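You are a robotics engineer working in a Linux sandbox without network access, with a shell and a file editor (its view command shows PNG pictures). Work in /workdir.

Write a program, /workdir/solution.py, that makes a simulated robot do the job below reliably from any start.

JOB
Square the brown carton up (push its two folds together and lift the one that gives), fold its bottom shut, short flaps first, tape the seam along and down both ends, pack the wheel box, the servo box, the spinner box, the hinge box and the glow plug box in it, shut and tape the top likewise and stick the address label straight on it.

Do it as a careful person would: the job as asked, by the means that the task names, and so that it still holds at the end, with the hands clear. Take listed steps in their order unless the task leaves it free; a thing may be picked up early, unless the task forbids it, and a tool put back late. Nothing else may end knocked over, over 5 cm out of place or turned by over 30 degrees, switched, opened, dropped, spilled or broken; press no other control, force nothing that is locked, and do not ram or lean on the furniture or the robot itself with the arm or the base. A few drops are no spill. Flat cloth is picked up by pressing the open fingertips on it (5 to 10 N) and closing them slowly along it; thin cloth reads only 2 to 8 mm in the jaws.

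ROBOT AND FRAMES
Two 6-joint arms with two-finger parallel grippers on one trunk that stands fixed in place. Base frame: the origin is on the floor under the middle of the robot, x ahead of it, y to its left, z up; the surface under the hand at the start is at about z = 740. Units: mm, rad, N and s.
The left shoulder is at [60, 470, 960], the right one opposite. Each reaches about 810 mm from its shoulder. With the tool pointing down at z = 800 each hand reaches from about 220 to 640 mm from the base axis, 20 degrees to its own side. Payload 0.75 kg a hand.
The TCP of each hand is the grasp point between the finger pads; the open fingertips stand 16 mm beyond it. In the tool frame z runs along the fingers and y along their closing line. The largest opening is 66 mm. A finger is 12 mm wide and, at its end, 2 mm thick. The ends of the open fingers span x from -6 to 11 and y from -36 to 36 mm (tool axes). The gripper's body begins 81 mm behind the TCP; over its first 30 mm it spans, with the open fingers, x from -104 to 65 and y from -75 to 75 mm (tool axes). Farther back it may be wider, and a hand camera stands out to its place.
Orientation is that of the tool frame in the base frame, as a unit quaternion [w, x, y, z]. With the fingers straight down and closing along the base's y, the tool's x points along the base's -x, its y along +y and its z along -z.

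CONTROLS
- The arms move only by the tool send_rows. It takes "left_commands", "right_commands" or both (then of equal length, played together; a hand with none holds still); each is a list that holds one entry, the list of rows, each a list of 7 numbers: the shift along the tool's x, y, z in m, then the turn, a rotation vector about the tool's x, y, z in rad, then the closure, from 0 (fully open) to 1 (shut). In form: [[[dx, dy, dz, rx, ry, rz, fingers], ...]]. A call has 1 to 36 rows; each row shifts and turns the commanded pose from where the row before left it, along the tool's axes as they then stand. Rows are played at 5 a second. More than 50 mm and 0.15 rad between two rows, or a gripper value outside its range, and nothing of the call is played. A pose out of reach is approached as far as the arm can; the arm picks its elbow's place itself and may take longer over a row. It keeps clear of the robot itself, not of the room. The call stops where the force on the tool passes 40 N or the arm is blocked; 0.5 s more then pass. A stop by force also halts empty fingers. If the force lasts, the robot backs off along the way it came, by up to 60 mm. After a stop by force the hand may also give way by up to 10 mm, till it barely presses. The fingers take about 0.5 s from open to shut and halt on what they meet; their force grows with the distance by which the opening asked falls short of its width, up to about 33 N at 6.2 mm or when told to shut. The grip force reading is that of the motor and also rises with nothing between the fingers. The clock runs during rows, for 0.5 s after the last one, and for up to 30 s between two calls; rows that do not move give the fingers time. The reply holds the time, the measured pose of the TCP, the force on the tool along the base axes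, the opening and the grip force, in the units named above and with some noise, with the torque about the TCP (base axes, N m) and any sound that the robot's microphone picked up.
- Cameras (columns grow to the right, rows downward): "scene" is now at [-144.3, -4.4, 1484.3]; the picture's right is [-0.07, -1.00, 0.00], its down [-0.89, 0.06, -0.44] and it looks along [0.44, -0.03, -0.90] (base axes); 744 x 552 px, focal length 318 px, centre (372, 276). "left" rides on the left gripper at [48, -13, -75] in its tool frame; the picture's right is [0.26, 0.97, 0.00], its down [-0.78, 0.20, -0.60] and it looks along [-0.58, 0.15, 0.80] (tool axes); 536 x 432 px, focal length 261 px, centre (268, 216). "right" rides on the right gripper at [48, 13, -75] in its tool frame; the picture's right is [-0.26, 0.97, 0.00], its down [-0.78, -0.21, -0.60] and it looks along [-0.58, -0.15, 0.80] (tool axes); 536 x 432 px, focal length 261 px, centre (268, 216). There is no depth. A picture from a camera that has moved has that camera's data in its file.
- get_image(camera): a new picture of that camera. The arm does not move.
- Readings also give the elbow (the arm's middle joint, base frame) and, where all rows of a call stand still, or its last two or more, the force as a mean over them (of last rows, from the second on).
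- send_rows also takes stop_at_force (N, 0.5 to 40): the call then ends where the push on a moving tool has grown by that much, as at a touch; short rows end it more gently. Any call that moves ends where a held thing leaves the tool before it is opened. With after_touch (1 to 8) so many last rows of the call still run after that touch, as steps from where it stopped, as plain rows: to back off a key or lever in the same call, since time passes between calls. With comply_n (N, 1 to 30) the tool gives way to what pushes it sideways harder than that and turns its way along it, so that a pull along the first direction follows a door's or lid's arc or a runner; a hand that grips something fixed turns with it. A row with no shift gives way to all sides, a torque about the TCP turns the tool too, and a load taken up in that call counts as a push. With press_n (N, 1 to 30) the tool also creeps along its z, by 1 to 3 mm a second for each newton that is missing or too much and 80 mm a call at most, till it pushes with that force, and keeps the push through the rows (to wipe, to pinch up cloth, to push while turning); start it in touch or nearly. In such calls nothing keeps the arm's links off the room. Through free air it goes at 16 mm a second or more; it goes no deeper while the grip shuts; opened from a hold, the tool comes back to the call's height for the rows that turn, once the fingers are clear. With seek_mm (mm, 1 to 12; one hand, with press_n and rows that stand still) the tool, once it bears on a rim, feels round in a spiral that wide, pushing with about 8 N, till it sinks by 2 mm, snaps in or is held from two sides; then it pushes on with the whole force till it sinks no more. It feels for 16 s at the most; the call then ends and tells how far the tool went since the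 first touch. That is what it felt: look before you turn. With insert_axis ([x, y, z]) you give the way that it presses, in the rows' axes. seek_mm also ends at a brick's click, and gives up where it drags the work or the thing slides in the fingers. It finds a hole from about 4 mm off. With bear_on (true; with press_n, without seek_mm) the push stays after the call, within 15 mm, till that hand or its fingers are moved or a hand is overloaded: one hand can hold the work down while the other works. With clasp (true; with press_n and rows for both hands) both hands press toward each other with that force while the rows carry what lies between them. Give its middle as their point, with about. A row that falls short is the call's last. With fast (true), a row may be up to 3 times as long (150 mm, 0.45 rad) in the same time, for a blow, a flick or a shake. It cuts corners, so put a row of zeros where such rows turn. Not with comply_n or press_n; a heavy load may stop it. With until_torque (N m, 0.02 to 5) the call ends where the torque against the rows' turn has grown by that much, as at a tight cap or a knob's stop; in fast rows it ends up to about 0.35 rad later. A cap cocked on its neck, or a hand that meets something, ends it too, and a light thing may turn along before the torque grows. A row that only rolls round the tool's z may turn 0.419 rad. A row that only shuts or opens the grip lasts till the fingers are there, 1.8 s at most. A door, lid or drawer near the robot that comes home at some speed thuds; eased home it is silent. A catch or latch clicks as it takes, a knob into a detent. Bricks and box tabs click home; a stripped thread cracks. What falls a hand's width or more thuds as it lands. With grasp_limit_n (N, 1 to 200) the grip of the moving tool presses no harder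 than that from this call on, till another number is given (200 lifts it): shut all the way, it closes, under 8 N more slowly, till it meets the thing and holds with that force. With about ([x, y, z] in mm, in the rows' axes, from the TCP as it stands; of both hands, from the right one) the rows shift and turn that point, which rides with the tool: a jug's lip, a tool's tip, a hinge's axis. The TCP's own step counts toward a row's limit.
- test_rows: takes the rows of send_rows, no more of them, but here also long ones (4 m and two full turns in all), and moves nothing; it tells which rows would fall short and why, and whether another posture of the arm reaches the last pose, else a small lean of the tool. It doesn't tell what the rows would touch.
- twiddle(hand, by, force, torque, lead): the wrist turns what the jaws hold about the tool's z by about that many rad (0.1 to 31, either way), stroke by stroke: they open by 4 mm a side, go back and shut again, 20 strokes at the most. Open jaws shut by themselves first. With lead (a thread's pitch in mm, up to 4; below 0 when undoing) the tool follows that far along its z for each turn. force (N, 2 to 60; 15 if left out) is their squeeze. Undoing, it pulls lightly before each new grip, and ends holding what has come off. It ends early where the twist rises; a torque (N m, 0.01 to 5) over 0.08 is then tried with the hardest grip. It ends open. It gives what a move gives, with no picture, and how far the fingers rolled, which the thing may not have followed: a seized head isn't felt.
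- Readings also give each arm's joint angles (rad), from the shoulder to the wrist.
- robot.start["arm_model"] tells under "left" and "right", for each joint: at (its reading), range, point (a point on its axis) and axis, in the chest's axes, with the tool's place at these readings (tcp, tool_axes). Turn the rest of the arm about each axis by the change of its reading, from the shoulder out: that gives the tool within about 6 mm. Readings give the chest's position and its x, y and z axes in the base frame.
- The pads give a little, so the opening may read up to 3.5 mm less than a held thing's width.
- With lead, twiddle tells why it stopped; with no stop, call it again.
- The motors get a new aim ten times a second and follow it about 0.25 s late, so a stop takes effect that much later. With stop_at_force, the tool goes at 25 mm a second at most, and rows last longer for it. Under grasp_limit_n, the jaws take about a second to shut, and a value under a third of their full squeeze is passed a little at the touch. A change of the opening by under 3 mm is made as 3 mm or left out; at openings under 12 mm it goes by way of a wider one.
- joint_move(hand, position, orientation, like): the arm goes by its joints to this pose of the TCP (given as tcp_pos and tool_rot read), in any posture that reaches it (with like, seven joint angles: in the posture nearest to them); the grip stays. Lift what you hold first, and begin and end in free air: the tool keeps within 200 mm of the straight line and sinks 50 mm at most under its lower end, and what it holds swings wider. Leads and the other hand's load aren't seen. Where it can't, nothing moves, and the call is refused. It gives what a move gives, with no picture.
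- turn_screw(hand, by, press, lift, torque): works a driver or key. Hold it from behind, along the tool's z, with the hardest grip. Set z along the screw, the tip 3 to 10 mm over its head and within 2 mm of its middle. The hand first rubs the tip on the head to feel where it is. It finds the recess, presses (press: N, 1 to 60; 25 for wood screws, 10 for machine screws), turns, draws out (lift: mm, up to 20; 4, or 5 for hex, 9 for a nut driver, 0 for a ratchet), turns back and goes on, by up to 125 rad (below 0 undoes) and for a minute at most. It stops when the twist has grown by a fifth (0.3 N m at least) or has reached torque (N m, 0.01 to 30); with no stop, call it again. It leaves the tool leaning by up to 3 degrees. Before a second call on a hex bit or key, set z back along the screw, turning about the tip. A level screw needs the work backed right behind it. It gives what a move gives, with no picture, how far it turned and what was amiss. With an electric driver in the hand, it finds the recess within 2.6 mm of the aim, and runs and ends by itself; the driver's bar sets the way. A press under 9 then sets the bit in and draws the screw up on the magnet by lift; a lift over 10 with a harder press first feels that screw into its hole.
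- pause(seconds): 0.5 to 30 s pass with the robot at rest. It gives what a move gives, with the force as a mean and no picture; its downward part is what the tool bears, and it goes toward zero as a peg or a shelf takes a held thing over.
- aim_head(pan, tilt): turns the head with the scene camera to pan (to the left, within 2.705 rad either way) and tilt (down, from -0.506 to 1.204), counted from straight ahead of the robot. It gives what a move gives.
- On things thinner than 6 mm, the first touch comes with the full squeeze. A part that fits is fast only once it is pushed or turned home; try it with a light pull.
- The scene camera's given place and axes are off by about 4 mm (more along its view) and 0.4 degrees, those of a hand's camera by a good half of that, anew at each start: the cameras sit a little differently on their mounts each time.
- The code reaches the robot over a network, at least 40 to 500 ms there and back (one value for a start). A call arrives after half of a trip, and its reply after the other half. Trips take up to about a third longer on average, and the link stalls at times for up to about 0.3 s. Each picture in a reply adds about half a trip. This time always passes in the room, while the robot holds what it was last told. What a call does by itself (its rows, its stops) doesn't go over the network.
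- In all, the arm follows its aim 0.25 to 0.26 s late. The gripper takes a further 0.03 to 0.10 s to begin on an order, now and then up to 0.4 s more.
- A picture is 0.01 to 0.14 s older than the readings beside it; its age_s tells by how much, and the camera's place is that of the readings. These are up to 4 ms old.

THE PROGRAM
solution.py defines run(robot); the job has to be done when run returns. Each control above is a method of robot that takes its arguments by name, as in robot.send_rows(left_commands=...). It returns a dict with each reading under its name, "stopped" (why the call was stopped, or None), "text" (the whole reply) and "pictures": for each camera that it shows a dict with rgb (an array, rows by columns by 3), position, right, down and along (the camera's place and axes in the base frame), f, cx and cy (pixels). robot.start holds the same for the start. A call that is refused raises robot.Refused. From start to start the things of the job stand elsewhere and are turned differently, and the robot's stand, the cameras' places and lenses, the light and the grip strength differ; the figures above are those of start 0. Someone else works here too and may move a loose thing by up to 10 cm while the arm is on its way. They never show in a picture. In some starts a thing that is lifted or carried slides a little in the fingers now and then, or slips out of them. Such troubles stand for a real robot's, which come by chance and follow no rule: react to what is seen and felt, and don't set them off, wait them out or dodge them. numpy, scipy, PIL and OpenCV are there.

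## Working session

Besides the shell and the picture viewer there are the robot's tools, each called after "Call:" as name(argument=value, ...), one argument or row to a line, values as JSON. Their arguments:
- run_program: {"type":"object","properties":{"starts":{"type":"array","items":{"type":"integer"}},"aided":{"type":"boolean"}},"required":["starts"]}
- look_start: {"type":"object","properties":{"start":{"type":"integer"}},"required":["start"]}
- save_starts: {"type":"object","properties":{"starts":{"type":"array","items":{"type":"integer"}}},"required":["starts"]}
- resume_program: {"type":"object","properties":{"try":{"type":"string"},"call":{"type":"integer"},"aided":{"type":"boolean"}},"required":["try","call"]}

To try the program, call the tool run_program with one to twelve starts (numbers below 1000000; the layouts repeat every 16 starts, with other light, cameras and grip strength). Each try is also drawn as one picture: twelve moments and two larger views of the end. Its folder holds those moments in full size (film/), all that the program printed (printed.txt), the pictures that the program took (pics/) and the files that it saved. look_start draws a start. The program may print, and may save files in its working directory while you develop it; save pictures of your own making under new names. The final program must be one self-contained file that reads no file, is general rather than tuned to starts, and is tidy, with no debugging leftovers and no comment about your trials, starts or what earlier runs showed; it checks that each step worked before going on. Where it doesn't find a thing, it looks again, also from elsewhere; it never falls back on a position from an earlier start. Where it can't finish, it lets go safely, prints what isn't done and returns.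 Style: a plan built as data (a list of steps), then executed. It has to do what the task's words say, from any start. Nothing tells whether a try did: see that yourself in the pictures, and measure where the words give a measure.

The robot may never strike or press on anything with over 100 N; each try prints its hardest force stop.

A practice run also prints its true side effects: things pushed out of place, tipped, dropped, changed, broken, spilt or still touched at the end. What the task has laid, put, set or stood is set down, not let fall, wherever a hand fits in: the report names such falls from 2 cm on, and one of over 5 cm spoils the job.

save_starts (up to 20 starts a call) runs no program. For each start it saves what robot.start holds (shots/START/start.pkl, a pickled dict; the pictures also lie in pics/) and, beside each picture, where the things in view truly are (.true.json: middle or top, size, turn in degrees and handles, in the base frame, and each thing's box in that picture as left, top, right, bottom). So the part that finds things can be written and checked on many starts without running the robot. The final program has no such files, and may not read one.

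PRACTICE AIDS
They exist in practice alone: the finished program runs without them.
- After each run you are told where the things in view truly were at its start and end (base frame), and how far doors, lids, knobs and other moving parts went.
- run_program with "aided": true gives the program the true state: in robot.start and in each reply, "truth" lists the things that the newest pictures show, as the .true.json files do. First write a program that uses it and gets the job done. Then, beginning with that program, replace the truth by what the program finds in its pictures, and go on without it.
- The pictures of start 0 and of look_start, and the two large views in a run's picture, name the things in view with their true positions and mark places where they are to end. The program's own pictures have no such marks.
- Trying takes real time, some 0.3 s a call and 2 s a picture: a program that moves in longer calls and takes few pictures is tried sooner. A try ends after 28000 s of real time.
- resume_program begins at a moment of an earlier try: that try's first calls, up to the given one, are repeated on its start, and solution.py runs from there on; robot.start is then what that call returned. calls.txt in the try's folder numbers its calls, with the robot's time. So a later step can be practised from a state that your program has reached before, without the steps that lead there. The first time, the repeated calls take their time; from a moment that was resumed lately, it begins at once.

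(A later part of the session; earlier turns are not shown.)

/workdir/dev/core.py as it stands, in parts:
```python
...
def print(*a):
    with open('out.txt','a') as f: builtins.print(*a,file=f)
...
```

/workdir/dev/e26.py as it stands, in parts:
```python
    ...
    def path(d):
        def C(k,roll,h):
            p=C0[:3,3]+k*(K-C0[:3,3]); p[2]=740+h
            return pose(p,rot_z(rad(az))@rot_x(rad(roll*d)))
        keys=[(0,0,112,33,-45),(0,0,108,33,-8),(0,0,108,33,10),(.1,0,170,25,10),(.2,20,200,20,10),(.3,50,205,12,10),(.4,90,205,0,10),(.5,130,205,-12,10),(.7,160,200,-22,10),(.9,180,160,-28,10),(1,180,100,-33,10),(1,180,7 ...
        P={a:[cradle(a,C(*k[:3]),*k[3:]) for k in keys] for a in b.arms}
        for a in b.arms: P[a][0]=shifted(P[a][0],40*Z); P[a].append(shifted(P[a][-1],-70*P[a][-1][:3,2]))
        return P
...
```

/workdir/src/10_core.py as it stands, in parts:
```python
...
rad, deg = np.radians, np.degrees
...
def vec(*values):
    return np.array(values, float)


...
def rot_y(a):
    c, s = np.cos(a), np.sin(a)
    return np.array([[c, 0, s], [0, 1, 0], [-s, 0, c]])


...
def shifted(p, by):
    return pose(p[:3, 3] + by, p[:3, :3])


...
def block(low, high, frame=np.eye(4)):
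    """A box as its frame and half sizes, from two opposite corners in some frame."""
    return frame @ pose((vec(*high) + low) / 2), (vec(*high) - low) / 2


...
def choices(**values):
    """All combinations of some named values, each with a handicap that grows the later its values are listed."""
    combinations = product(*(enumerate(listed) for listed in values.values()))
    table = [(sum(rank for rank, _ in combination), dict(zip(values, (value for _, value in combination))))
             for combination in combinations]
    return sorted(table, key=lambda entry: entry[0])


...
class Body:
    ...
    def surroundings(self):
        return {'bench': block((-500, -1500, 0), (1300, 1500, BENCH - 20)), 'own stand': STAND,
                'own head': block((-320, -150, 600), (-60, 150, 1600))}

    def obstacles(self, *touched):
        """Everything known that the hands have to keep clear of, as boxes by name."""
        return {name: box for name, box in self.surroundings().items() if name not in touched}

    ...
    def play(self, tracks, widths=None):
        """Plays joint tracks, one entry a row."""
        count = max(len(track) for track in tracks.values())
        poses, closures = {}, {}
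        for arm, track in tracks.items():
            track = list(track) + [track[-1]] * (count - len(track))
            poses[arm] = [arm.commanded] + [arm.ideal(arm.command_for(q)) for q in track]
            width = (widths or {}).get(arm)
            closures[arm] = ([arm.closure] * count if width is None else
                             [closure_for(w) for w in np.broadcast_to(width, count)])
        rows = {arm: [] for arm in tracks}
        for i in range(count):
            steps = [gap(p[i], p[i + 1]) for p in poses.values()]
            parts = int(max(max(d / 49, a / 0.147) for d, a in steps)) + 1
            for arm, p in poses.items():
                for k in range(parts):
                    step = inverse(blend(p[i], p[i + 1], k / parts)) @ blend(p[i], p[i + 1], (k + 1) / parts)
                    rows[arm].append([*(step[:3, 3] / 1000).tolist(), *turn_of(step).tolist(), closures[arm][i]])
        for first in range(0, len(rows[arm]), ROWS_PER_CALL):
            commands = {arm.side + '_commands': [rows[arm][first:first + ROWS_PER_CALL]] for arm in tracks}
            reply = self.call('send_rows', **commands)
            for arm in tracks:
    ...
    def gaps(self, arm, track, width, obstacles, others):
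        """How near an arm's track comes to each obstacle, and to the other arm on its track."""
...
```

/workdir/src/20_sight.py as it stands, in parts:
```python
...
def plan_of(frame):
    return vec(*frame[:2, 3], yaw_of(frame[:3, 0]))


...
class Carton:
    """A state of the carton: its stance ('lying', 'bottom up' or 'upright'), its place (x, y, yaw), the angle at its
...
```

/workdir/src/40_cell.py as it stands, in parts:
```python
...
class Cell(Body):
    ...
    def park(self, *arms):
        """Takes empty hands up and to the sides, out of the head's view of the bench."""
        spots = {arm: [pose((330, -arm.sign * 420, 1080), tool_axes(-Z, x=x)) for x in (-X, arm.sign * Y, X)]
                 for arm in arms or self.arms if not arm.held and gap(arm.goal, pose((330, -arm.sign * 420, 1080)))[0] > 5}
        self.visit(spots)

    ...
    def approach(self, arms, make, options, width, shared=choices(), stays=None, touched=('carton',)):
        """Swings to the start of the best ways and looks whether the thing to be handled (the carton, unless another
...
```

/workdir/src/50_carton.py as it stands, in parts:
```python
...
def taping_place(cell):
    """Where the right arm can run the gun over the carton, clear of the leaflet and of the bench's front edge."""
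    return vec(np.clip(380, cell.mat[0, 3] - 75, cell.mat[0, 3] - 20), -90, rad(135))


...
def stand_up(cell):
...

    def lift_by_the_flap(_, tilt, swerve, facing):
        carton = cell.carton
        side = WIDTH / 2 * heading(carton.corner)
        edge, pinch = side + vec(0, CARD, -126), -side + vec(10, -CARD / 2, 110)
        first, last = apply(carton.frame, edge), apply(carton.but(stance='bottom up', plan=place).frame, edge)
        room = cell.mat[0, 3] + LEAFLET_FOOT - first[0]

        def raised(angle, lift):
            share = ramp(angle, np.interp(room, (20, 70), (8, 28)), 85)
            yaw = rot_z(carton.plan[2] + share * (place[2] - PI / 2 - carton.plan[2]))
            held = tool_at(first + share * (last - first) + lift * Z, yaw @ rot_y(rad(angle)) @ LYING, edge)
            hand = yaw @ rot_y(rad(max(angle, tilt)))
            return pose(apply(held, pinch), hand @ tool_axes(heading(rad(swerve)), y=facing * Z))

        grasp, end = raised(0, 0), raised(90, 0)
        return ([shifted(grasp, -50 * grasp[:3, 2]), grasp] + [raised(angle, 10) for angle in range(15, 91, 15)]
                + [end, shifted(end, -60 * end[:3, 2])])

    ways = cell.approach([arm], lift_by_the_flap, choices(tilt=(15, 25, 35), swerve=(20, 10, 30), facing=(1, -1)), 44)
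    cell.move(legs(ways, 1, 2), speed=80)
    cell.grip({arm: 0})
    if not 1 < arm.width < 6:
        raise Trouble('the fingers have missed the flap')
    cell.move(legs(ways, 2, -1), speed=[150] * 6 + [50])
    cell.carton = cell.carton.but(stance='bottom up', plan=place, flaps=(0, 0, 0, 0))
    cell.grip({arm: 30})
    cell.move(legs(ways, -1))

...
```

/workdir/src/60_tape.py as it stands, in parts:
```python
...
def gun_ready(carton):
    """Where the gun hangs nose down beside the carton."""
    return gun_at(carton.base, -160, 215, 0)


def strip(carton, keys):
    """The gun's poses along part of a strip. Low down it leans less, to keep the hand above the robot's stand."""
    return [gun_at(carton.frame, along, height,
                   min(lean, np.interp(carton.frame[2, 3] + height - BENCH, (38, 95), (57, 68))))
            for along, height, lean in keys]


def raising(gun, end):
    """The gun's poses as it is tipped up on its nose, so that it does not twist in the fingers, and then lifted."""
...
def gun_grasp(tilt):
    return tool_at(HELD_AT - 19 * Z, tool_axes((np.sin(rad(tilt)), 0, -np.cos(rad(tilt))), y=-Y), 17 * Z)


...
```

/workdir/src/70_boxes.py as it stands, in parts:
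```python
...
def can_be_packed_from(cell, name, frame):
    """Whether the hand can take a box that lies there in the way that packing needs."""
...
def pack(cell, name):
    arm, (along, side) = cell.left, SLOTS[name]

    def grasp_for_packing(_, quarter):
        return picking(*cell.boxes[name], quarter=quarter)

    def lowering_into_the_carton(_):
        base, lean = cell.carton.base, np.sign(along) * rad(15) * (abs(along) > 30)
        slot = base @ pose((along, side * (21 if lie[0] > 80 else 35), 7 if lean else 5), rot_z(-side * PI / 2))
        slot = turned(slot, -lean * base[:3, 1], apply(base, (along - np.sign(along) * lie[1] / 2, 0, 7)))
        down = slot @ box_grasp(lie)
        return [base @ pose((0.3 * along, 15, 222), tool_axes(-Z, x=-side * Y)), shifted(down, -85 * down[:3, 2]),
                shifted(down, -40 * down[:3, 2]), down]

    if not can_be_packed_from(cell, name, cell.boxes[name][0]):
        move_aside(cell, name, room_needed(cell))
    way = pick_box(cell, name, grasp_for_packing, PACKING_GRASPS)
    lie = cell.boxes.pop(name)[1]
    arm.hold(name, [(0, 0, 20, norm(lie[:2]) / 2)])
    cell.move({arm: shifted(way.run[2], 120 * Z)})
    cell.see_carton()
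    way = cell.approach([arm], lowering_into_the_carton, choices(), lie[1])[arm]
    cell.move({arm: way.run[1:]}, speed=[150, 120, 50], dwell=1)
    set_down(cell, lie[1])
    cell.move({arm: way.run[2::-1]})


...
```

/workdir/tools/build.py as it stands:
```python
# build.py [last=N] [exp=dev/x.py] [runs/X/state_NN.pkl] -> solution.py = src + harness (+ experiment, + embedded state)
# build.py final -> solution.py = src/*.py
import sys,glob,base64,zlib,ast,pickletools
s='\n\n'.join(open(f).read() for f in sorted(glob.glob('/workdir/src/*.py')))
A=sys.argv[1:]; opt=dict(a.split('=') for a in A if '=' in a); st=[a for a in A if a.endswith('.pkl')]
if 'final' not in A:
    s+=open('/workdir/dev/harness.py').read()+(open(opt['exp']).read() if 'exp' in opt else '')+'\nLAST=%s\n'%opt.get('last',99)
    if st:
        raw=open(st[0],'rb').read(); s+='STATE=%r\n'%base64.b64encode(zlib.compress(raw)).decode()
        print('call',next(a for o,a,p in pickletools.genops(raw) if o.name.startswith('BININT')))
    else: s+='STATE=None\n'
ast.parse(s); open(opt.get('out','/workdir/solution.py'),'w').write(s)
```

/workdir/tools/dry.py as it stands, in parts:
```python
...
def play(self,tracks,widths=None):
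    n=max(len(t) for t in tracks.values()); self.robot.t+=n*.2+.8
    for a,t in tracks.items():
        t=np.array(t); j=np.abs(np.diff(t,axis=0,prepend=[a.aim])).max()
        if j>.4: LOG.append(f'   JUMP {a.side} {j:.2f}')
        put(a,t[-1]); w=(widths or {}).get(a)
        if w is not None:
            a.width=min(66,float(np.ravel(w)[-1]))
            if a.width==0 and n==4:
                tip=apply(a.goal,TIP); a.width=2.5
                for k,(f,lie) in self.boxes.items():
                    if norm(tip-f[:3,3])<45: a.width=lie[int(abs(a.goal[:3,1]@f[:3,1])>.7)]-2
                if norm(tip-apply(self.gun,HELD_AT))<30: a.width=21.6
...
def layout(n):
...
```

```bash
cd /workdir/dev; cat e14.py; cat e15.py e16.py e17.py | cut -c1-260
```

```text
def parts(T):
    for n,t in T.items():
        if n.startswith('brown') and 'inside' not in n: log('      ',n[13:] or 'front',t['centre'],t.get('now',''))
def experiment(robot):
    b=begin2(robot); L,R=b.arms; VERB[0]=0
    c=vec(331,-81,895)
    def run(az,FL,t0=15):
        grasp=lambda t:tool_axes(rot_y(rad(t))@heading(rad(az)),y=rot_y(rad(t))@Z*FL)
        p=c+vec(-37.5+16,10,0)
        G=pose(p,grasp(t0)); end=vec(400+77,-100)
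        def at(t,lift):
            u=1-np.cos(rad(t)); xy=p[:2]+(end-p[:2])*u+(150*np.sin(rad(min(t,t0)))*(1-u),0)*np.ones(2)
            return pose((*xy,740+lift+236*np.sin(rad(t))+153*np.cos(rad(t))),grasp(max(t,t0)))
        return [shifted(G,-50*G[:3,2]),G]+[at(t,10) for t in (t0,30,45,60,75,90)]+[at(90,0)]
    P=R.easiest([run(az,FL) for az in (15,25) for FL in (1,-1)])
    b.obstacles['carton']=(pose((422,-86,817)),vec(126,126,78))
    b.swing({R:P},widths={R:40})
    b.move({R:P[1]},speed=80); b.grip({R:0})
    b.move({R:P[2:-1]}); b.move({R:P[-1]},speed=50)
    b.grip({R:30}); b.move({R:shifted(P[-1],-60*P[-1][:3,2])}); T=snap(b,'scene'); parts(T)
    b.obstacles['carton']=(pose((402,-100,866)),vec(80,126,126))
    cen=vec(402,-95,913); 
    if T:
        l,r=(vec(*T[f'brown carton {s} bottom flap']['centre']) for s in('left','right')); cen=(l+r)/2; cen[2]=913
    def tip(arm,al,r,t,flip,off=0):
        out=-arm.sign*Y; a=rad(al); along=-out*np.sin(rad(t))-Z*np.cos(rad(t))
        d=Z*np.cos(a)-out*np.sin(a); n=out*np.cos(a)+Z*np.sin(a)
        corner=np.interp(t+al,(80,100),(1,-1))
        ax=tool_axes(along,x=-flip*out)
        return tool_at(cen+110*out+r*d+(3.5+off)*n,ax,(2.5+8.5*corner*flip,0,17))
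    keys=[(0,60,35,25),(0,60,35,0),(15,60,35,0),(30,58,35,0),(60,50,30,0),(90,40,25,0),(115,34,20,0),(135,30,18,0)]
    P={a:a.easiest([[shifted(tip(a,*keys[0][:3],f,25),20*Z)]+[tip(a,al,r,t,f,o) for al,r,t,o in keys] for f in(1,-1)]) for a in b.arms}
    b.swing(P,widths={L:66,R:66}); b.move({a:P[a][1] for a in b.arms}); b.settle(L,R,tries=1); snap(b)
    save(b,b,'stand'); VERB[0]=1
    for i,j in((2,4),(4,5),(5,6),(6,7),(7,8),(8,9)):
        b.move({a:P[a][i:j] for a in b.arms},speed=40); snap(b)
    VERB[0]=0
    b.move({a:[P[a][6],shifted(P[a][6],vec(0,-a.sign*30,100))] for a in b.arms},speed=80); parts(snap(b))
    save(b,b,'short')
def parts(T):
    for n,t in T.items():
        if n.startswith('brown') and 'inside' not in n: log('      ',n[13:] or 'front',t['centre'],t.get('now',''))
def standing(T,default):
    """frame: x along the seam (toward the left wall), z up, origin on the bench"""
    if 'brown carton' not in T: return default
    t=T['brown carton']; u=heading(rad(t['yaw']+180)); th=rad(T['brown carton left wall']['now']) if 'brown carton left wall' in T else PI/2
    c=vec(*t['centre'])+76.75*(np.sin(th)*np.cross(u,Z)-np.cos(th)*u); c[2]=740
    return pose(c,rot_z(yaw_of(u)))
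def experiment(robot):
    b=begin2(robot); L,R=b.arms
    F=standing(snap(b),pose((398,-109,740),rot_z(rad(94))))
    b.obstacles['carton']=(F@pose((0,0,126)),vec(114,80,126))
    def tip(arm,al,r,t,side,lat=22,off=0):
        out=-arm.sign*X; a=rad(al); along=-out*np.tan(rad(t))-Z+side*Y*np.tan(rad(lat))
        d=Z*np.cos(a)-out*np.sin(a); n=out*np.cos(a)+Z*np.sin(a)
        return F@tool_at(173*Z+110*out+r*d+(3.5+off)*n+side*25*Y,tool_axes(along,x=-side*Y),(11,0,17))
    keys=[(55,60,20,60),(75,58,20,3),(90,55,17,0),(110,55,16,0),(130,55,13,0),(145,55,8,0),(160,55,3,0),(172,55,0,0)]
    P={a:a.easiest([[tip(a,al,r,t,s,off=o) for al,r,t,o in keys] for s in(1,-1)]) for a in b.arms}
    VERB[0]=0; b.swing(P,widths={L:0,R:0}); b.move({a:P[a][1:6] for a in b.arms},speed=80); VERB[0]=1
    for i,j in((6,7),(7,8)):
        b.move({a:P[a][i:j] for a in b.arms},speed=40); snap(b)
    VERB[0]=0
    b.call('pause',seconds=5)
    b.move({a:P[a][6::-1] for a in b.arms},speed=80); snap(b)
    save(b,b,'short')
def parts(T):
    for n,t in T.items():
        if n.startswith('brown') and 'inside' not in n: log('      ',n[13:] or 'front',t['centre'],t.get('now',''))
def standing(T,default):
    """frame: x along the seam (toward the left wall), z up, origin on the bench"""
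    if 'brown carton' not in T: return default
    t=T['brown carton']; u=heading(rad(t['yaw']+180)); th=rad(T['brown carton left wall']['now']) if 'brown carton left wall' in T else PI/2
    c=vec(*t['centre'])+76.75*(np.sin(th)*np.cross(u,Z)-np.cos(th)*u); c[2]=740
    return pose(c,rot_z(yaw_of(u)))
def grasp(g=30,flip=-1): return tool_at(vec(40,0,-19),tool_axes((np.sin(rad(g)),0,-np.cos(rad(g))),y=Y*flip),(0,0,17))
GUN=np.array([(-45,0,0,22),(-15,0,0,22),(15,0,0,22),(50,0,0,26),(126,27,0,62),(180,0,0,38),(210,-20,0,34),(236,-34,0,31)],float)
def gun_at(F,s,z,lean,y=0,roll=0):
    return F@tool_at(vec(s,y,z),rot_x(rad(roll))@np.column_stack([-Z,-X,Y])@rot_z(rad(lean)),(236,-34,0))
def experiment(robot):
    b=begin2(robot); L,R=b.arms; VERB[0]=0
    F=standing(snap(b),pose((398,-104,740),rot_z(rad(95))))
    b.obstacles['carton']=(F@pose((0,0,126)),vec(114,80,126))
    G=pose((385,-100,740),rot_z(rad(135)))
    def pinch(F,flip,up=0): return F@pose((0,76.75,234+up),tool_axes((.3,0,-1),y=flip*Y))
    P=R.easiest([[pinch(F,f,50),pinch(F,f),pinch(F,f,12),pinch(G,f,12),pinch(G,f,0),pinch(G,f,50)] for f in(1,-1)])
    def long(arm,al,r,t,flip,off=0):
        out=arm.sign*Y; a=rad(al); t=t if arm is R else 22; along=-out*np.tan(rad(t))-Z-X*(arm is L)*np.tan(rad(45))
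        d=Z*np.cos(a)-out*np.sin(a); n=out*np.cos(a)+Z*np.sin(a)
        corner=np.interp(t+al,(80,100),(1,-1))
        return G@tool_at(177*Z+75*out+r*d+(3.5+off)*n,tool_axes(along,x=-flip*out),(2.5+8.5*corner*flip,0,17))
    b.swing({L:[shifted(L.goal,vec(0,150,30))]})
    b.swing({R:P},widths={R:36}); b.move({R:P[1]}); b.grip({R:0}); b.move({R:P[2:5]},speed=80); b.grip({R:30}); b.move({R:P[5]})
    b.obstacles['carton']=(G@pose((0,0,126)),vec(114,80,126))
    G=standing(snap(b),G)
    keys=[(0,60,40,25),(0,60,40,0),(30,58,40,0),(60,52,35,0),(80,48,35,0),(97,48,35,0),(45,55,35,15)]
    P={a:a.easiest([[long(a,al,r,t,f,o) for al,r,t,o in keys] for f in(1,-1)]) for a in b.arms}
    b.swing(P,widths={L:0,R:66}); b.move({a:P[a][1] for a in b.arms}); VERB[0]=1
    for i in (2,3,4,5):
        b.move({a:P[a][i] for a in b.arms},speed=40); snap(b)
    VERB[0]=0
    b.move({a:[P[a][6],shifted(P[a][6],50*Z)] for a in b.arms},speed=80); parts(snap(b))
    save(b,b,'long')
def parts(T):
    for n,t in T.items():
        if n.startswith('brown') and 'inside' not in n: log('      ',n[13:] or 'front',t['centre'],t.get('now',''))
def standing(T,default):
    """frame: x along the seam (toward the left wall), z up, origin on the bench"""
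    if 'brown carton' not in T: return default
    t=T['brown carton']; u=heading(rad(t['yaw']+180)); th=rad(T['brown carton left wall']['now']) if 'brown carton left wall' in T else PI/2
    c=vec(*t['centre'])+76.75*(np.sin(th)*np.cross(u,Z)-np.cos(th)*u); c[2]=740
    return pose(c,rot_z(yaw_of(u)))
def grasp(g=30,flip=-1): return tool_at(vec(50,0,-19),tool_axes((np.sin(rad(g)),0,-np.cos(rad(g))),y=Y*flip),(0,0,17))
GUN=np.array([(-45,0,0,22),(-15,0,0,22),(15,0,0,22),(50,0,0,26),(126,27,0,62),(180,0,0,38),(210,-20,0,34),(236,-34,0,31)],float)
def gun_at(F,s,z,lean,y=0,roll=0):
    return F@tool_at(vec(s,y,z),rot_x(rad(roll))@np.column_stack([-Z,-X,Y])@rot_z(rad(lean)),(236,-34,0))
def pickup(G,GR,end):
    """tool poses: tip the gun up on its nose, then turn it to the end attitude (a gun pose)"""
    NOSE=(245,-34,-29); yaw=yaw_of(G[:3,0]); n0=apply(G,NOSE); out=[]
    for be in (0,15,30,45):
        out.append(tool_at(n0-heading(yaw)*1.2*be,rot_z(yaw)@rot_y(rad(be)),NOSE))
    y1=yaw+(yaw_of(end[:3,2])-yaw)%(2*PI); g0=apply(out[-1],(50,0,0)); g1=apply(end,(50,0,0))
    for k,be,up in ((0,53,.3),(.15,58,.6),(.3,65,.9),(.45,70,1),(.6,75,1),(.8,85,1),(1,90,1)):
        p=g0+k**1.5*(g1-g0); p[2]=g0[2]+up*(g1[2]-g0[2])
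        out.append(tool_at(p,rot_z(yaw+k*(y1-yaw))@rot_y(rad(be)),(50,0,0)))
    return [g@GR for g in out]
def experiment(robot):
    b=begin2(robot); L,R=b.arms; VERB[0]=0
    F=standing(snap(b),pose((382,-100,740),rot_z(rad(135))))
    b.obstacles['carton']=(F@pose((0,0,116)),vec(114,80,116))
    GR=grasp(); G=pose((362,-543,769),rot_z(rad(5)))
    T=lambda s,z,l,y=0:gun_at(F,s,z,l,y)@GR
    U=pickup(G,GR,gun_at(F,-165,135,0))
    def hold(z,flip,s=55): return F@tool_at(vec(s,0,z),tool_axes((-1.2,0,-1),y=flip*Y),(2.5+8.5*flip,0,17))
    H=L.easiest([[hold(z,f) for z in (250,225,162)] for f in (1,-1)])
    b.swing({R:[shifted(U[0],90*Z)]+U+[T(-124,125,0),T(-124,180,0),T(-60,191,30),T(113,191,58),T(124,125,58)],L:H},widths={R:50,L:66}); b.move({R:U[0]},speed=100); b.grip({R:0})
    VERB[0]=1
    b.move({R:U[1:4]},speed=100); snap(b,keys=('gun',))
    b.move({R:U[4:]},speed=150); snap(b,keys=('gun',))
    R.load=np.c_[apply(inverse(GR),GUN[:,:3]),GUN[:,3]]
    b.move({L:H[1:]},speed=50); b.settle(R); snap(b,'scene','left',keys=('gun',))
    save(b,b,'gun')
    b.move({R:T(-112,125,0)},speed=30); snap(b,keys=('gun','tape'))
    b.move({R:[T(-112,175,0),T(-108,182,0),T(-95,184,5),T(-60,184,10)]},speed=30); snap(b,'scene','left',keys=('gun','tape'))
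    save(b,b,'top')
```

```bash
cd /workdir; python3 - <<'E'
s=open('src/50_carton.py').read()
s=s.replace("def lift_by_the_flap(_, tilt, swerve, facing):","def lift_by_the_flap(_, tilt, lag, swerve, facing):")
s=s.replace("hand = yaw @ rot_y(rad(max(angle, tilt)))","hand = yaw @ rot_y(rad(np.clip(angle, tilt, 90 - lag)))")
s=s.replace("""    ways = cell.approach([arm], lift_by_the_flap, choices(tilt=(15, 25, 35), swerve=(20, 10, 30), facing=(1, -1)), 44)
""","""    options = choices(tilt=(15, 25, 35), lag=(10, 17), swerve=(20, 10, 30), facing=(1, -1))
    ways = cell.approach([arm], lift_by_the_flap, options, 44)
""")
open('src/50_carton.py','w').write(s)
E
cd tools; LIM=0 python3 dry.py 2
```

```text
##### 2 mat (415, -85) gun [ 362.  -543.     0.1]
2    way push_on_the_folds l {facing: 1, skew: 0, offset: -18} cost 4.1 slack 0.44 q5 0.54 q3 1.54 {}
2    way push_on_the_folds r {facing: 1, skew: 0, offset: -18} cost 2.7 slack 0.37 q5 0.73 q3 2.07 {}
2    way carry_aside l {quarter: 0, pitch: 17, skew: 0, roll: 0, spot: ([400., 245.,   1.])} cost 1.8 slack 0.62 q5 0.70 q3 1.77 {}
2    way carry_aside l {quarter: 0, pitch: 17, skew: 0, roll: 0, spot: ([488., 201.,   2.])} cost 1.9 slack 0.56 q5 0.39 q3 1.59 {}
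3    way push_on_the_folds l {facing: -1, skew: 0, offset: -18} cost 3.9 slack 0.43 q5 0.55 q3 1.52 {}
3    way push_on_the_folds r {facing: 1, skew: 0, offset: -18} cost 2.7 slack 0.37 q5 0.73 q3 2.07 {}
4    way lift_by_the_flap r {tilt: 15, lag: 10, swerve: 10, facing: -1} cost 7.1 slack 0.52 q5 0.44 q3 0.64 {own stand: 12}
4    JUMP right 0.44
5    way first_fold l {facing: 1, ease: 0} cost 2.4 slack 0.30 q5 0.70 q3 1.23 {}
5    way first_fold r {facing: 1, ease: 0} cost 2.1 slack 0.26 q5 1.39 q3 0.66 {}
5    way deep_fold l {side: 1} cost 1.0 slack 0.47 q5 1.01 q3 1.07 {}
5    way deep_fold r {side: -1} cost 2.3 slack 0.76 q5 0.72 q3 1.24 {}
6    way long_fold l {facing: 1, tilt: 3, lean: 0} cost 1.7 slack 0.67 q5 0.36 q3 1.27 {}
6    way long_fold r {facing: -1, tilt: 3, lean: 0} cost 2.8 slack 0.90 q5 0.38 q3 1.98 {}
7    way work_with_the_gun r {tilt: 23} cost 28.0 slack 0.12 q5 0.14 q3 1.13 {own head: 2}
7    JUMP right 0.86
8    way hold_both_flaps l {tilt: 50, facing: 1} cost 2.3 slack 0.62 q5 0.33 q3 1.62 {}
8    joint_move left
8    way hold_beside_the_seam l {lean: 0.6} cost 1.4 slack 0.57 q5 0.94 q3 1.22 {}
8    joint_move left
9    JUMP right 0.86
9    JUMP right 0.50
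10    way roll_over l {direction: -1} cost 4.5 slack 0.32 q5 0.52 q3 1.98 {}
10    way roll_over r {direction: -1} cost 3.7 slack 0.62 q5 0.92 q3 1.83 {}
11    way push_outward l {lean: 28, facing: 1} cost 3.1 slack 0.91 q5 0.59 q3 1.64 {}
11    way push_outward r {lean: 28, facing: 1} cost 2.9 slack 0.34 q5 0.77 q3 1.12 {}
12    way grasp_for_packing l {quarter: 0} cost 4.0 slack 0.67 q5 0.70 q3 1.89 {spinner box: 6}
12   TROUBLE no way is found for the lowering into the carton
12   why l {} awk 6 {bench: -15, other arm: -41}
   sim 260s cpu 9s
```

```bash
cd /workdir/tools; cat > /tmp/q.py <<'E'
import sys; sys.path.insert(0,'/workdir/tools')
from dry import *
np.set_printoptions(precision=2,suppress=True,linewidth=220)
for n in (2,0,14):
  c=layout(n); c.carton=Carton('bottom up',taping_place(c),flaps=rad([46,90,46,90])); R=c.right
  print('layout',n,plan_of(c.gun),c.carton.plan)
  for tilt in (23,30,37,45):
    grasp=gun_grasp(tilt)
    poses = raising(c.gun, gun_ready(c.carton)) + strip(c.carton, UP_THE_END[1::4] + ONTO_THE_TOP[::4] + ALONG_THE_SEAM[3::3] + DOWN_THE_END[1::4] + CUTTING[2:])
    run=[c.gun @ shifted(grasp, by) for by in (vec(-50, 0, 125), 70 * Z)] + [gun @ grasp for gun in poses]
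    for w,t in R.ways(run):
        print(tilt,'awk %.1f'%w,{k:round(v) for k,v in c.gaps(R,t,50,c.obstacles('carton','gun handle','gun head'),[]).items() if v<12})
        for j in (2,3,4,5): print('    q%d'%(j+1),t[::3,j])
E
python3 /tmp/q.py
```

```text
Traceback (most recent call last):
  File "/tmp/q.py", line 5, in <module>
    c=layout(n); c.carton=Carton('bottom up',taping_place(c),flaps=rad([46,90,46,90])); R=c.right
  File "/workdir/tools/dry.py", line 53, in layout
    class Rb: start=START(n); Refused=KeyError; n=0; t=0; k=0
  File "/workdir/tools/dry.py", line 53, in Rb
    class Rb: start=START(n); Refused=KeyError; n=0; t=0; k=0
                          ^
NameError: name 'n' is not defined. Did you mean: 'np'?
```

```bash
cd /workdir/tools; sed -i 's/    class Rb: start=START(n); Refused=KeyError; n=0; t=0; k=0/    S=START(n)\n    class Rb: start=S; Refused=KeyError; n=0; t=0; k=0/' dry.py; python3 /tmp/q.py
```

```text
layout 2 [ 362.   -543.      0.09] [380.   -90.     2.36]
23 awk 22.9 {'own head': 2}
    q3 [2.46 2.36 2.38 2.2  1.93 1.59 1.35 1.21 1.13 1.31 1.57 1.84 1.72 1.99 1.98 1.89 1.94 1.58 1.17 1.38 1.42 1.65 1.55 1.54 1.39]
    q4 [ 0.33  0.44  1.27  0.08 -0.04 -0.08 -0.11 -0.39 -0.69 -0.83 -0.88 -0.82  0.94  1.63  1.42  1.02 -0.97 -1.35 -1.49 -1.56 -1.62 -1.46 -1.42 -1.29 -1.11]
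    q5 [0.54 0.33 0.15 0.59 1.07 1.52 1.88 2.04 2.05 1.78 1.37 0.64 0.51 0.35 0.27 0.31 0.24 0.93 1.26 1.23 1.23 0.9  0.95 0.86 0.91]
    q6 [ 2.44  2.39  1.53  2.77  2.9   2.94  2.92  2.43  1.92  1.6   1.37  0.97 -1.05 -1.79 -1.53 -1.11  0.75  0.99  0.68  0.76  0.91  1.25  1.21  1.21  0.91]
30 awk 22.1 {'own head': -5}
    q3 [2.54 2.45 2.46 2.3  2.03 1.7  1.45 1.27 1.12 1.25 1.47 1.72 1.6  1.9  1.89 1.79 1.84 1.44 0.97 1.21 1.27 1.53 1.42 1.42 1.24]
    q4 [ 0.61  1.03  2.25  0.21  0.   -0.06 -0.09 -0.31 -0.58 -0.71 -0.75 -0.59  0.65  1.06  0.78  0.59 -0.61 -1.17 -1.39 -1.45 -1.49 -1.26 -1.23 -1.08 -0.94]
    q5 [0.43 0.23 0.25 0.43 0.92 1.37 1.75 1.95 2.02 1.79 1.42 0.76 0.64 0.37 0.35 0.44 0.41 1.03 1.38 1.34 1.32 0.97 1.03 0.94 1.04]
    q6 [ 2.15  1.78  0.53  2.62  2.86  2.92  2.92  2.43  1.92  1.55  1.27  0.75 -0.77 -1.22 -0.89 -0.69  0.4   0.83  0.54  0.64  0.79  1.07  1.04  1.01  0.75]
37 awk 20.7 {'own head': -9}
    q3 [2.63 2.53 2.53 2.39 2.13 1.8  1.55 1.33 1.12 1.19 1.38 1.6  1.48 1.8  1.78 1.67 1.72 1.29 0.69 1.02 1.09 1.4  1.28 1.28 1.06]
    q4 [ 1.05  1.86  2.52  0.52  0.05 -0.04 -0.06 -0.24 -0.47 -0.59 -0.61 -0.44  0.47  0.65  0.46  0.38 -0.47 -1.04 -1.32 -1.36 -1.38 -1.09 -1.07 -0.91 -0.81]
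    q5 [0.37 0.27 0.45 0.28 0.77 1.23 1.62 1.85 1.98 1.81 1.48 0.91 0.8  0.48 0.5  0.61 0.6  1.16 1.53 1.46 1.43 1.07 1.13 1.06 1.2 ]
    q6 [ 1.67  0.91  0.22  2.3   2.8   2.9   2.91  2.42  1.91  1.5   1.17  0.61 -0.6  -0.81 -0.57 -0.48  0.27  0.69  0.39  0.53  0.67  0.9   0.88  0.85  0.62]
layout 0 [ 312.   -686.      0.23] [345.   -90.     2.36]
23 awk 17.8 {'own head': -33}
    q3 [2.26 2.23 2.25 2.13 1.93 1.67 1.46 1.47 1.49 1.65 1.84 2.   1.84 2.11 2.09 2.   2.01 1.58 1.12 1.35 1.39 1.65 1.54 1.54 1.39]
    q4 [ 0.52  0.63  0.92  0.18 -0.1  -0.24 -0.31 -0.52 -0.72 -0.82 -0.84 -0.71  0.92  1.72  1.46  0.95 -1.12 -1.34 -1.47 -1.53 -1.57 -1.44 -1.4  -1.29 -1.13]
    q5 [0.81 0.6  0.43 0.67 1.04 1.42 1.75 1.79 1.75 1.54 1.21 0.58 0.48 0.32 0.22 0.26 0.31 1.   1.33 1.29 1.29 0.98 1.02 0.93 0.99]
    q6 [ 1.62  1.61  1.29  2.1   2.41  2.55  2.52  2.09  1.71  1.46  1.24  0.83 -1.03 -1.87 -1.55 -1.03  0.93  1.01  0.66  0.75  0.9   1.27  1.22  1.24  0.96]
30 awk 12.5 {'own stand': 11, 'own head': -40}
    q3 [2.3  2.28 2.29 2.2  2.   1.75 1.53 1.48 1.45 1.58 1.74 1.89 1.73 2.02 1.99 1.9  1.91 1.44 0.91 1.18 1.24 1.53 1.41 1.42 1.25]
    q4 [ 0.71  0.9   1.24  0.39  0.   -0.17 -0.24 -0.43 -0.61 -0.69 -0.69 -0.5   0.62  1.06  0.71  0.51 -0.75 -1.18 -1.37 -1.43 -1.45 -1.25 -1.22 -1.09 -0.97]
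    q5 [0.81 0.6  0.49 0.59 0.93 1.31 1.65 1.74 1.75 1.56 1.26 0.72 0.6  0.33 0.3  0.41 0.46 1.11 1.45 1.4  1.38 1.04 1.1  1.01 1.11]
    q6 [ 1.4   1.31  0.91  1.85  2.31  2.5   2.5   2.06  1.66  1.37  1.11  0.63 -0.74 -1.21 -0.8  -0.59  0.57  0.86  0.53  0.64  0.78  1.09  1.06  1.06  0.8 ]
37 awk 10.8 {'own stand': 3, 'own head': -44}
    q3 [2.34 2.33 2.33 2.25 2.07 1.82 1.6  1.5  1.41 1.5  1.64 1.78 1.6  1.92 1.89 1.78 1.79 1.29 0.6  0.98 1.05 1.4  1.27 1.28 1.07]
    q4 [ 0.9   1.14  1.47  0.66  0.13 -0.1  -0.18 -0.33 -0.49 -0.56 -0.55 -0.36  0.44  0.62  0.39  0.31 -0.57 -1.05 -1.31 -1.35 -1.36 -1.09 -1.07 -0.93 -0.84]
    q5 [0.84 0.65 0.59 0.56 0.83 1.19 1.54 1.68 1.75 1.6  1.34 0.87 0.76 0.44 0.46 0.58 0.63 1.23 1.59 1.52 1.49 1.14 1.2  1.12 1.25]
    q6 [ 1.18  1.02  0.63  1.55  2.17  2.44  2.46  2.01  1.6   1.28  1.    0.5  -0.56 -0.77 -0.48 -0.4   0.4   0.73  0.37  0.52  0.66  0.94  0.91  0.9   0.67]
layout 14 [ 468.   -486.      0.05] [440.   -90.     2.36]
```

```bash
cd /workdir; ls runs/047_start2 runs/047_start2/film | head -60; ls runs | tail -5; ls pics | head
```

```text
runs/047_start2:
calls.txt
film
film.png
out.txt
pics
printed.txt
s01_s.pkl
s01_s.png
s02_s.pkl
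s02_s.png
s03_s.pkl
s03_s.png
s04_s.pkl
s04_s.png
s05_l.pkl
s05_l.png
s06_s.pkl
s06_s.png
s07_r.pkl
s07_r.png
solution.py
state_edge.pkl
state_taped.pkl

runs/047_start2/film:
00_195s.png
01_205s.png
02_218s.png
03_226s.png
04_238s.png
05_240s.png
06_258s.png
07_270s.png
08_287s.png
09_302s.png
10_305s.png
11_315s.png
058_start4
058_start5
058_start6
058_start8
058_start9
```

View /workdir/runs/047_start2/film.png

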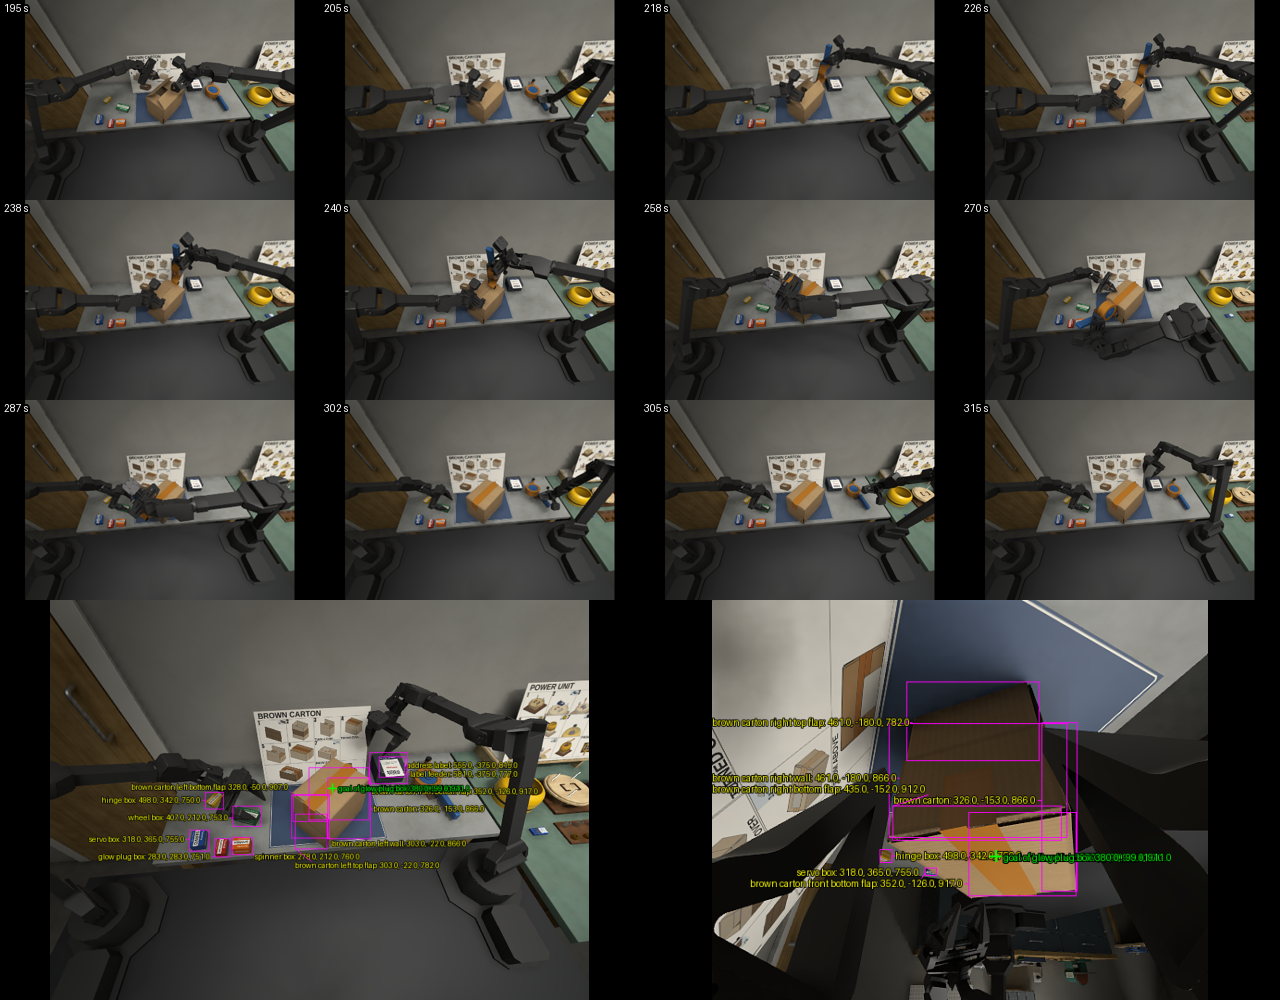

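```bash
cd /workdir; python3 - <<'E'
s=open('src/10_core.py').read()
s=s.replace("block((-320, -150, 600), (-60, 150, 1600))","block((-320, -150, 1380), (-60, 150, 1600))")
s=s.replace("""        poses, closures = {}, {}
        for arm, track in tracks.items():
            track = list(track) + [track[-1]] * (count - len(track))
""","""        poses, closures, strides = {}, {}, []
        for arm, track in tracks.items():
            track = list(track) + [track[-1]] * (count - len(track))
            strides.append(np.abs(np.diff(track, axis=0, prepend=[arm.aim])).max(1))
""")
s=s.replace("parts = int(max(max(d / 49, a / 0.147) for d, a in steps)) + 1","parts = int(max(*(max(d / 49, a / 0.147) for d, a in steps), np.max(strides, 0)[i] / 0.28)) + 1")
open('src/10_core.py','w').write(s)
s=open('src/70_boxes.py').read()
s=s.replace("""    if not can_be_packed_from(cell, name, cell.boxes[name][0]):
        move_aside""","""    cell.park(cell.right)
    if not can_be_packed_from(cell, name, cell.boxes[name][0]):
        move_aside""")
s=s.replace("choices(), lie[1])[arm]","choices(), lie[1], touched=('carton', 'bench'))[arm]")
open('src/70_boxes.py','w').write(s)
s=open('tools/dry.py').read()
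s=s.replace("if j>.4:","if j>.9:")
open('tools/dry.py','w').write(s)
E
cd tools; (python3 dry.py 0 1 2 3 4 5 6 7 > /tmp/a.txt 2>&1 &  python3 dry.py 8 9 10 11 12 13 14 15 > /tmp/b.txt 2>&1; wait); cat /tmp/a.txt /tmp/b.txt | grep -v "carry_aside\|joint_move" | cut -c1-200
```

```text
##### 0 mat (365, -185) gun [ 312.  -686.     0.2]
7    way work_with_the_gun r {tilt: 30} cost 14.0 slack 0.39 q5 0.30 q3 0.91 {own stand: 11}
20    way work_with_the_gun r {tilt: 30} cost 21.4 slack 0.30 q5 0.10 q3 1.00 {own stand: 11}
   sim 552s cpu 18s
##### 1 mat (415, -85) gun [ 375.  -579.     0.2]
7    way work_with_the_gun r {tilt: 30} cost 14.0 slack 0.25 q5 0.28 q3 0.97 {}
20    way work_with_the_gun r {tilt: 37} cost 16.1 slack 0.23 q5 0.30 q3 0.81 {}
   sim 513s cpu 15s
##### 2 mat (415, -85) gun [ 362.  -543.     0.1]
7    way work_with_the_gun r {tilt: 30} cost 22.0 slack 0.13 q5 0.16 q3 0.97 {}
7    JUMP right 0.96
9    JUMP right 0.96
20    way work_with_the_gun r {tilt: 37} cost 23.0 slack 0.14 q5 0.18 q3 0.81 {}
20    JUMP right 0.92
22    JUMP right 0.92
   sim 517s cpu 16s
##### 3 mat (465, -35) gun [ 412.  -493.     0.1]
7   TROUBLE no way is found for the work with the gun
7   why r {tilt: 30} [limit at 2.3 [-0.09, 0.35, 2.27, 3.79, -0.12, -0.8], limit at 2.3 [-0.09, 0.35, 2.27, 0.64, 0.12, -3.94]]
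7   why r {tilt: 23} [limit at 4.7 [-0.03, 0.49, 1.48, -0.03, 1.46, 3.04], limit at 2.7 [-0.07, 0.33, 2.11, -3.07, -0.48, -0.22]]
7   why r {tilt: 37} [limit at 2.7 [-0.09, 0.28, 2.3, 3.87, -0.12, -0.89], limit at 2.7 [-0.09, 0.28, 2.3, 0.73, 0.12, -4.03]]
7   why r {tilt: 16} [limit at 4.3 [-0.03, 0.52, 1.49, -0.04, 1.46, 3.04], limit at 0.0 [-0.1, -0.02, 2.23, -3.06, -0.66, -0.24]]
   sim 124s cpu 6s
##### 4 mat (465, -135) gun [ 471.  -616.     0.1]
2   TROUBLE no way is found for the push on the folds
2   why l {facing: 1, skew: 0} awk 5 {}
2   why l {facing: 1, skew: -15} awk 4 {}
2   why l {facing: -1, skew: 0} awk 4 {}
2   why l {facing: 1, skew: 15} awk 12 {}
2   why l {facing: -1, skew: -15} awk 3 {}
2   why l {facing: 1, skew: -30} awk 4 {}
2   why r {facing: 1, skew: 0} awk 2 {feeder: -41, label: -29} | awk 3 {feeder: -41, label: -29}
2   why r {facing: 1, skew: -15} awk 2 {feeder: -26, label: -29} | awk 3 {feeder: -26, label: -29}
2   why r {facing: -1, skew: 0} awk 2 {feeder: -41, label: -25} | awk 3 {feeder: -41, label: -25}
2   why r {facing: 1, skew: 15} awk 2 {feeder: -51, label: -29} | awk 4 {feeder: -51, label: -29}
2   why r {facing: -1, skew: -15} awk 2 {feeder: -20, label: -25} | awk 3 {feeder: -20, label: -25}
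2   why r {facing: 1, skew: -30} awk 4 {feeder: -26, label: -29} | awk 3 {feeder: -26, label: -29}
2   why l {facing: 1, skew: 0} awk 5 {}
2   why l {facing: 1, skew: -15} awk 4 {}
2   why l {facing: -1, skew: 0} awk 4 {}
2   why l {facing: 1, skew: 15} awk 13 {}
2   why l {facing: -1, skew: -15} awk 3 {}
2   why l {facing: 1, skew: -30} awk 4 {}
2   why r {facing: 1, skew: 0} awk 2 {feeder: -26, label: -29} | awk 3 {feeder: -26, label: -29}
2   why r {facing: 1, skew: -15} awk 3 {feeder: -26, label: -29} | awk 3 {feeder: -26, label: -29}
2   why r {facing: -1, skew: 0} awk 2 {feeder: -23, label: -25} | awk 3 {feeder: -23, label: -25}
2   why r {facing: 1, skew: 15} awk 2 {feeder: -51, label: -29} | awk 3 {feeder: -51, label: -29}
2   why r {facing: -1, skew: -15} awk 2 {feeder: -17, label: -25} | awk 4 {feeder: -17, label: -25}
2   why r {facing: 1, skew: -30} awk 3 {feeder: -19, label: -29} | awk 3 {feeder: -19, label: -29}
   sim 2s cpu 2s
##### 5 mat (415, -135) gun [ 351.  -636.     0.1]
7    way work_with_the_gun r {tilt: 30} cost 11.9 slack 0.31 q5 0.33 q3 0.97 {}
10    way roll_over r {direction: -1} cost 13.2 slack 0.62 q5 0.92 q3 1.83 {feeder: 2, label: -3}
20    way work_with_the_gun r {tilt: 37} cost 15.8 slack 0.23 q5 0.30 q3 0.81 {}
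   sim 522s cpu 17s
##### 6 mat (465, -185) gun [ 447.  -647.    -0.2]
2   TROUBLE no way is found for the carry aside
   sim 49s cpu 3s
##### 7 mat (415, -35) gun [ 362.  -493.     0.1]
7    way work_with_the_gun r {tilt: 30} cost 28.5 slack 0.02 q5 0.08 q3 0.97 {}
7    JUMP right 1.24
9    JUMP right 1.24
9    JUMP right 0.95
20    way work_with_the_gun r {tilt: 30} cost 28.9 slack 0.02 q5 0.08 q3 1.05 {}
20    JUMP right 1.24
22    JUMP right 1.24
22    JUMP right 0.95
   sim 500s cpu 15s
##### 8 mat (415, -35) gun [ 413.  -532.     0.1]
2   TROUBLE no way is found for the push on the folds
2   why l {facing: 1, skew: 0} awk 9 {}
2   why l {facing: 1, skew: -15} awk 5 {}
2   why l {facing: -1, skew: 0} awk 8 {}
2   why l {facing: 1, skew: 15} awk 17 {}
2   why l {facing: -1, skew: -15} awk 4 {}
2   why l {facing: 1, skew: -30} awk 10 {} | awk 4 {}
2   why r {facing: 1, skew: 0} awk 2 {feeder: -49, label: -29} | awk 3 {feeder: -49, label: -29}
2   why r {facing: 1, skew: -15} awk 3 {feeder: -26, label: -29} | awk 3 {feeder: -26, label: -29}
2   why r {facing: -1, skew: 0} awk 2 {feeder: -49, label: -26} | awk 3 {feeder: -49, label: -26}
2   why r {facing: 1, skew: 15} awk 2 {feeder: -51, label: -25} | awk 4 {feeder: -51, label: -25}
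2   why r {facing: -1, skew: -15} awk 2 {feeder: -20, label: -26} | awk 4 {feeder: -20, label: -26}
2   why r {facing: 1, skew: -30} awk 5 {feeder: -26, label: -29} | awk 3 {feeder: -26, label: -29}
2   why l {facing: 1, skew: 0} awk 10 {own stand: -9}
2   why l {facing: 1, skew: -15} awk 5 {}
2   why l {facing: -1, skew: 0} awk 9 {}
2   why l {facing: 1, skew: 15} [limit at 0.3 [0.91, 0.33, 2.29, 1.8, 0.06, -3.47], limit at 13.0 [1.02, 0.63, 1.88, -3.41, 0.02, 1.83]]
2   why l {facing: -1, skew: -15} awk 4 {}
2   why l {facing: 1, skew: -30} awk 10 {} | awk 4 {}
2   why r {facing: 1, skew: 0} awk 2 {feeder: -32, label: -29} | awk 3 {feeder: -32, label: -29}
2   why r {facing: 1, skew: -15} awk 3 {feeder: -26, label: -29} | awk 3 {feeder: -26, label: -29}
2   why r {facing: -1, skew: 0} awk 2 {feeder: -32, label: -26} | awk 3 {feeder: -32, label: -26}
2   why r {facing: 1, skew: 15} awk 2 {feeder: -51, label: -28} | awk 3 {feeder: -51, label: -28}
2   why r {facing: -1, skew: -15} awk 2 {feeder: -17, label: -25} | awk 4 {feeder: -17, label: -25}
2   why r {facing: 1, skew: -30} awk 4 {feeder: -16, label: -29} | awk 3 {feeder: -16, label: -29}
   sim 2s cpu 3s
##### 9 mat (415, -35) gun [ 384.  -546.     0.2]
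7    way work_with_the_gun r {tilt: 30} cost 15.8 slack 0.22 q5 0.25 q3 0.97 {}
16    way grasp_for_packing l {quarter: 2} cost 9.3 slack 0.42 q5 0.71 q3 1.37 {wall: -4}
20    way work_with_the_gun r {tilt: 37} cost 17.0 slack 0.23 q5 0.27 q3 0.81 {}
   sim 513s cpu 15s
##### 10 mat (515, -135) gun [ 473. -575.   -0.]
4    way lift_by_the_flap r {tilt: 35, lag: 17, swerve: 10, facing: -1} cost 10.5 slack 0.38 q5 0.34 q3 0.47 {}
5   TROUBLE no way is found for the first fold
5   why l {facing: 1, ease: 0} awk 5 {}
5   why l {facing: 1, ease: 6} awk 6 {}
5   why l {facing: -1, ease: 0} awk 2 {}
5   why l {facing: 1, ease: 12} awk 7 {}
5   why l {facing: -1, ease: 6} awk 2 {}
5   why l {facing: -1, ease: 12} awk 6 {}
5   why r {facing: 1, ease: 0} out of reach at [0, 1, 2, 3, 4, 10]
5   why r {facing: 1, ease: 6} out of reach at [0, 1, 2, 3, 10]
5   why r {facing: -1, ease: 0} out of reach at [0, 1, 2, 3, 4, 10]
5   why r {facing: 1, ease: 12} out of reach at [0, 1, 2, 3, 10]
5   why r {facing: -1, ease: 6} out of reach at [0, 1, 2, 3, 10]
5   why r {facing: -1, ease: 12} out of reach at [0, 1, 2, 3, 10]
   sim 106s cpu 6s
##### 11 mat (415, -85) gun [ 362.  -543.     0.1]
7    way work_with_the_gun r {tilt: 30} cost 22.0 slack 0.13 q5 0.16 q3 0.97 {}
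7    JUMP right 0.96
9    JUMP right 0.96
20    way work_with_the_gun r {tilt: 37} cost 23.0 slack 0.14 q5 0.18 q3 0.81 {}
20    JUMP right 0.92
22    JUMP right 0.92
   sim 525s cpu 17s
##### 12 mat (515, -85) gun [ 466. -527.    0.]
4    way lift_by_the_flap r {tilt: 15, lag: 17, swerve: 10, facing: -1} cost 9.1 slack 0.38 q5 0.56 q3 0.47 {}
5   TROUBLE no way is found for the first fold
5   why l {facing: 1, ease: 0} awk 4 {}
5   why l {facing: 1, ease: 6} awk 5 {}
5   why l {facing: -1, ease: 0} awk 2 {}
5   why l {facing: 1, ease: 12} awk 6 {}
5   why l {facing: -1, ease: 6} awk 2 {}
5   why l {facing: -1, ease: 12} awk 6 {}
5   why r {facing: 1, ease: 0} out of reach at [0, 1, 2, 3, 4, 10]
5   why r {facing: 1, ease: 6} out of reach at [0, 1, 2, 3, 10]
5   why r {facing: -1, ease: 0} out of reach at [0, 1, 2, 3, 4, 10]
5   why r {facing: 1, ease: 12} out of reach at [0, 1, 2, 3, 10]
5   why r {facing: -1, ease: 6} out of reach at [0, 1, 2, 3, 10]
5   why r {facing: -1, ease: 12} out of reach at [0, 1, 2, 3, 10]
   sim 101s cpu 4s
##### 13 mat (415, -85) gun [ 362.  -543.     0.1]
7    way work_with_the_gun r {tilt: 30} cost 22.0 slack 0.13 q5 0.16 q3 0.97 {}
7    JUMP right 0.96
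9    JUMP right 0.96
20    way work_with_the_gun r {tilt: 37} cost 23.0 slack 0.14 q5 0.18 q3 0.81 {}
20    JUMP right 0.92
22    JUMP right 0.92
   sim 512s cpu 15s
##### 14 mat (515, -35) gun [ 468.  -486.     0.1]
5   TROUBLE no way is found for the first fold
5   why l {facing: 1, ease: 0} awk 5 {}
5   why l {facing: 1, ease: 6} awk 6 {}
5   why l {facing: -1, ease: 0} awk 2 {}
5   why l {facing: 1, ease: 12} awk 7 {}
5   why l {facing: -1, ease: 6} awk 3 {}
5   why l {facing: -1, ease: 12} awk 6 {}
5   why r {facing: 1, ease: 0} out of reach at [0, 1, 2, 3, 4, 10]
5   why r {facing: 1, ease: 6} out of reach at [0, 1, 2, 3, 10]
5   why r {facing: -1, ease: 0} out of reach at [0, 1, 2, 3, 4, 10]
5   why r {facing: 1, ease: 12} out of reach at [0, 1, 2, 3, 10]
5   why r {facing: -1, ease: 6} out of reach at [0, 1, 2, 3, 10]
5   why r {facing: -1, ease: 12} out of reach at [0, 1, 2, 3, 10]
   sim 67s cpu 3s
##### 15 mat (465, 15) gun [ 412.  -443.     0.1]
7   TROUBLE no way is found for the work with the gun
7   why r {tilt: 30} [limit at 0.0 [0.07, -0.12, 2.43, 0.03, 0.31, 3.1], limit at 0.0 [0.07, -0.12, 2.43, -3.12, -0.31, -0.04]]
7   why r {tilt: 23} [limit at 0.0 [0.07, -0.08, 2.33, 0.01, 0.49, 3.12], limit at 0.0 [0.07, -0.08, 2.33, -3.13, -0.49, -0.02]]
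7   why r {tilt: 37} [limit at 0.0 [0.07, -0.14, 2.53, 0.09, 0.12, 3.04], limit at 0.0 [0.07, -0.14, 2.53, -3.05, -0.12, -0.1]]
7   why r {tilt: 16} [limit at 0.0 [0.07, -0.03, 2.23, 0.01, 0.66, 3.12], limit at 0.0 [0.07, -0.03, 2.23, -3.14, -0.66, -0.02]]
   sim 103s cpu 6s
```

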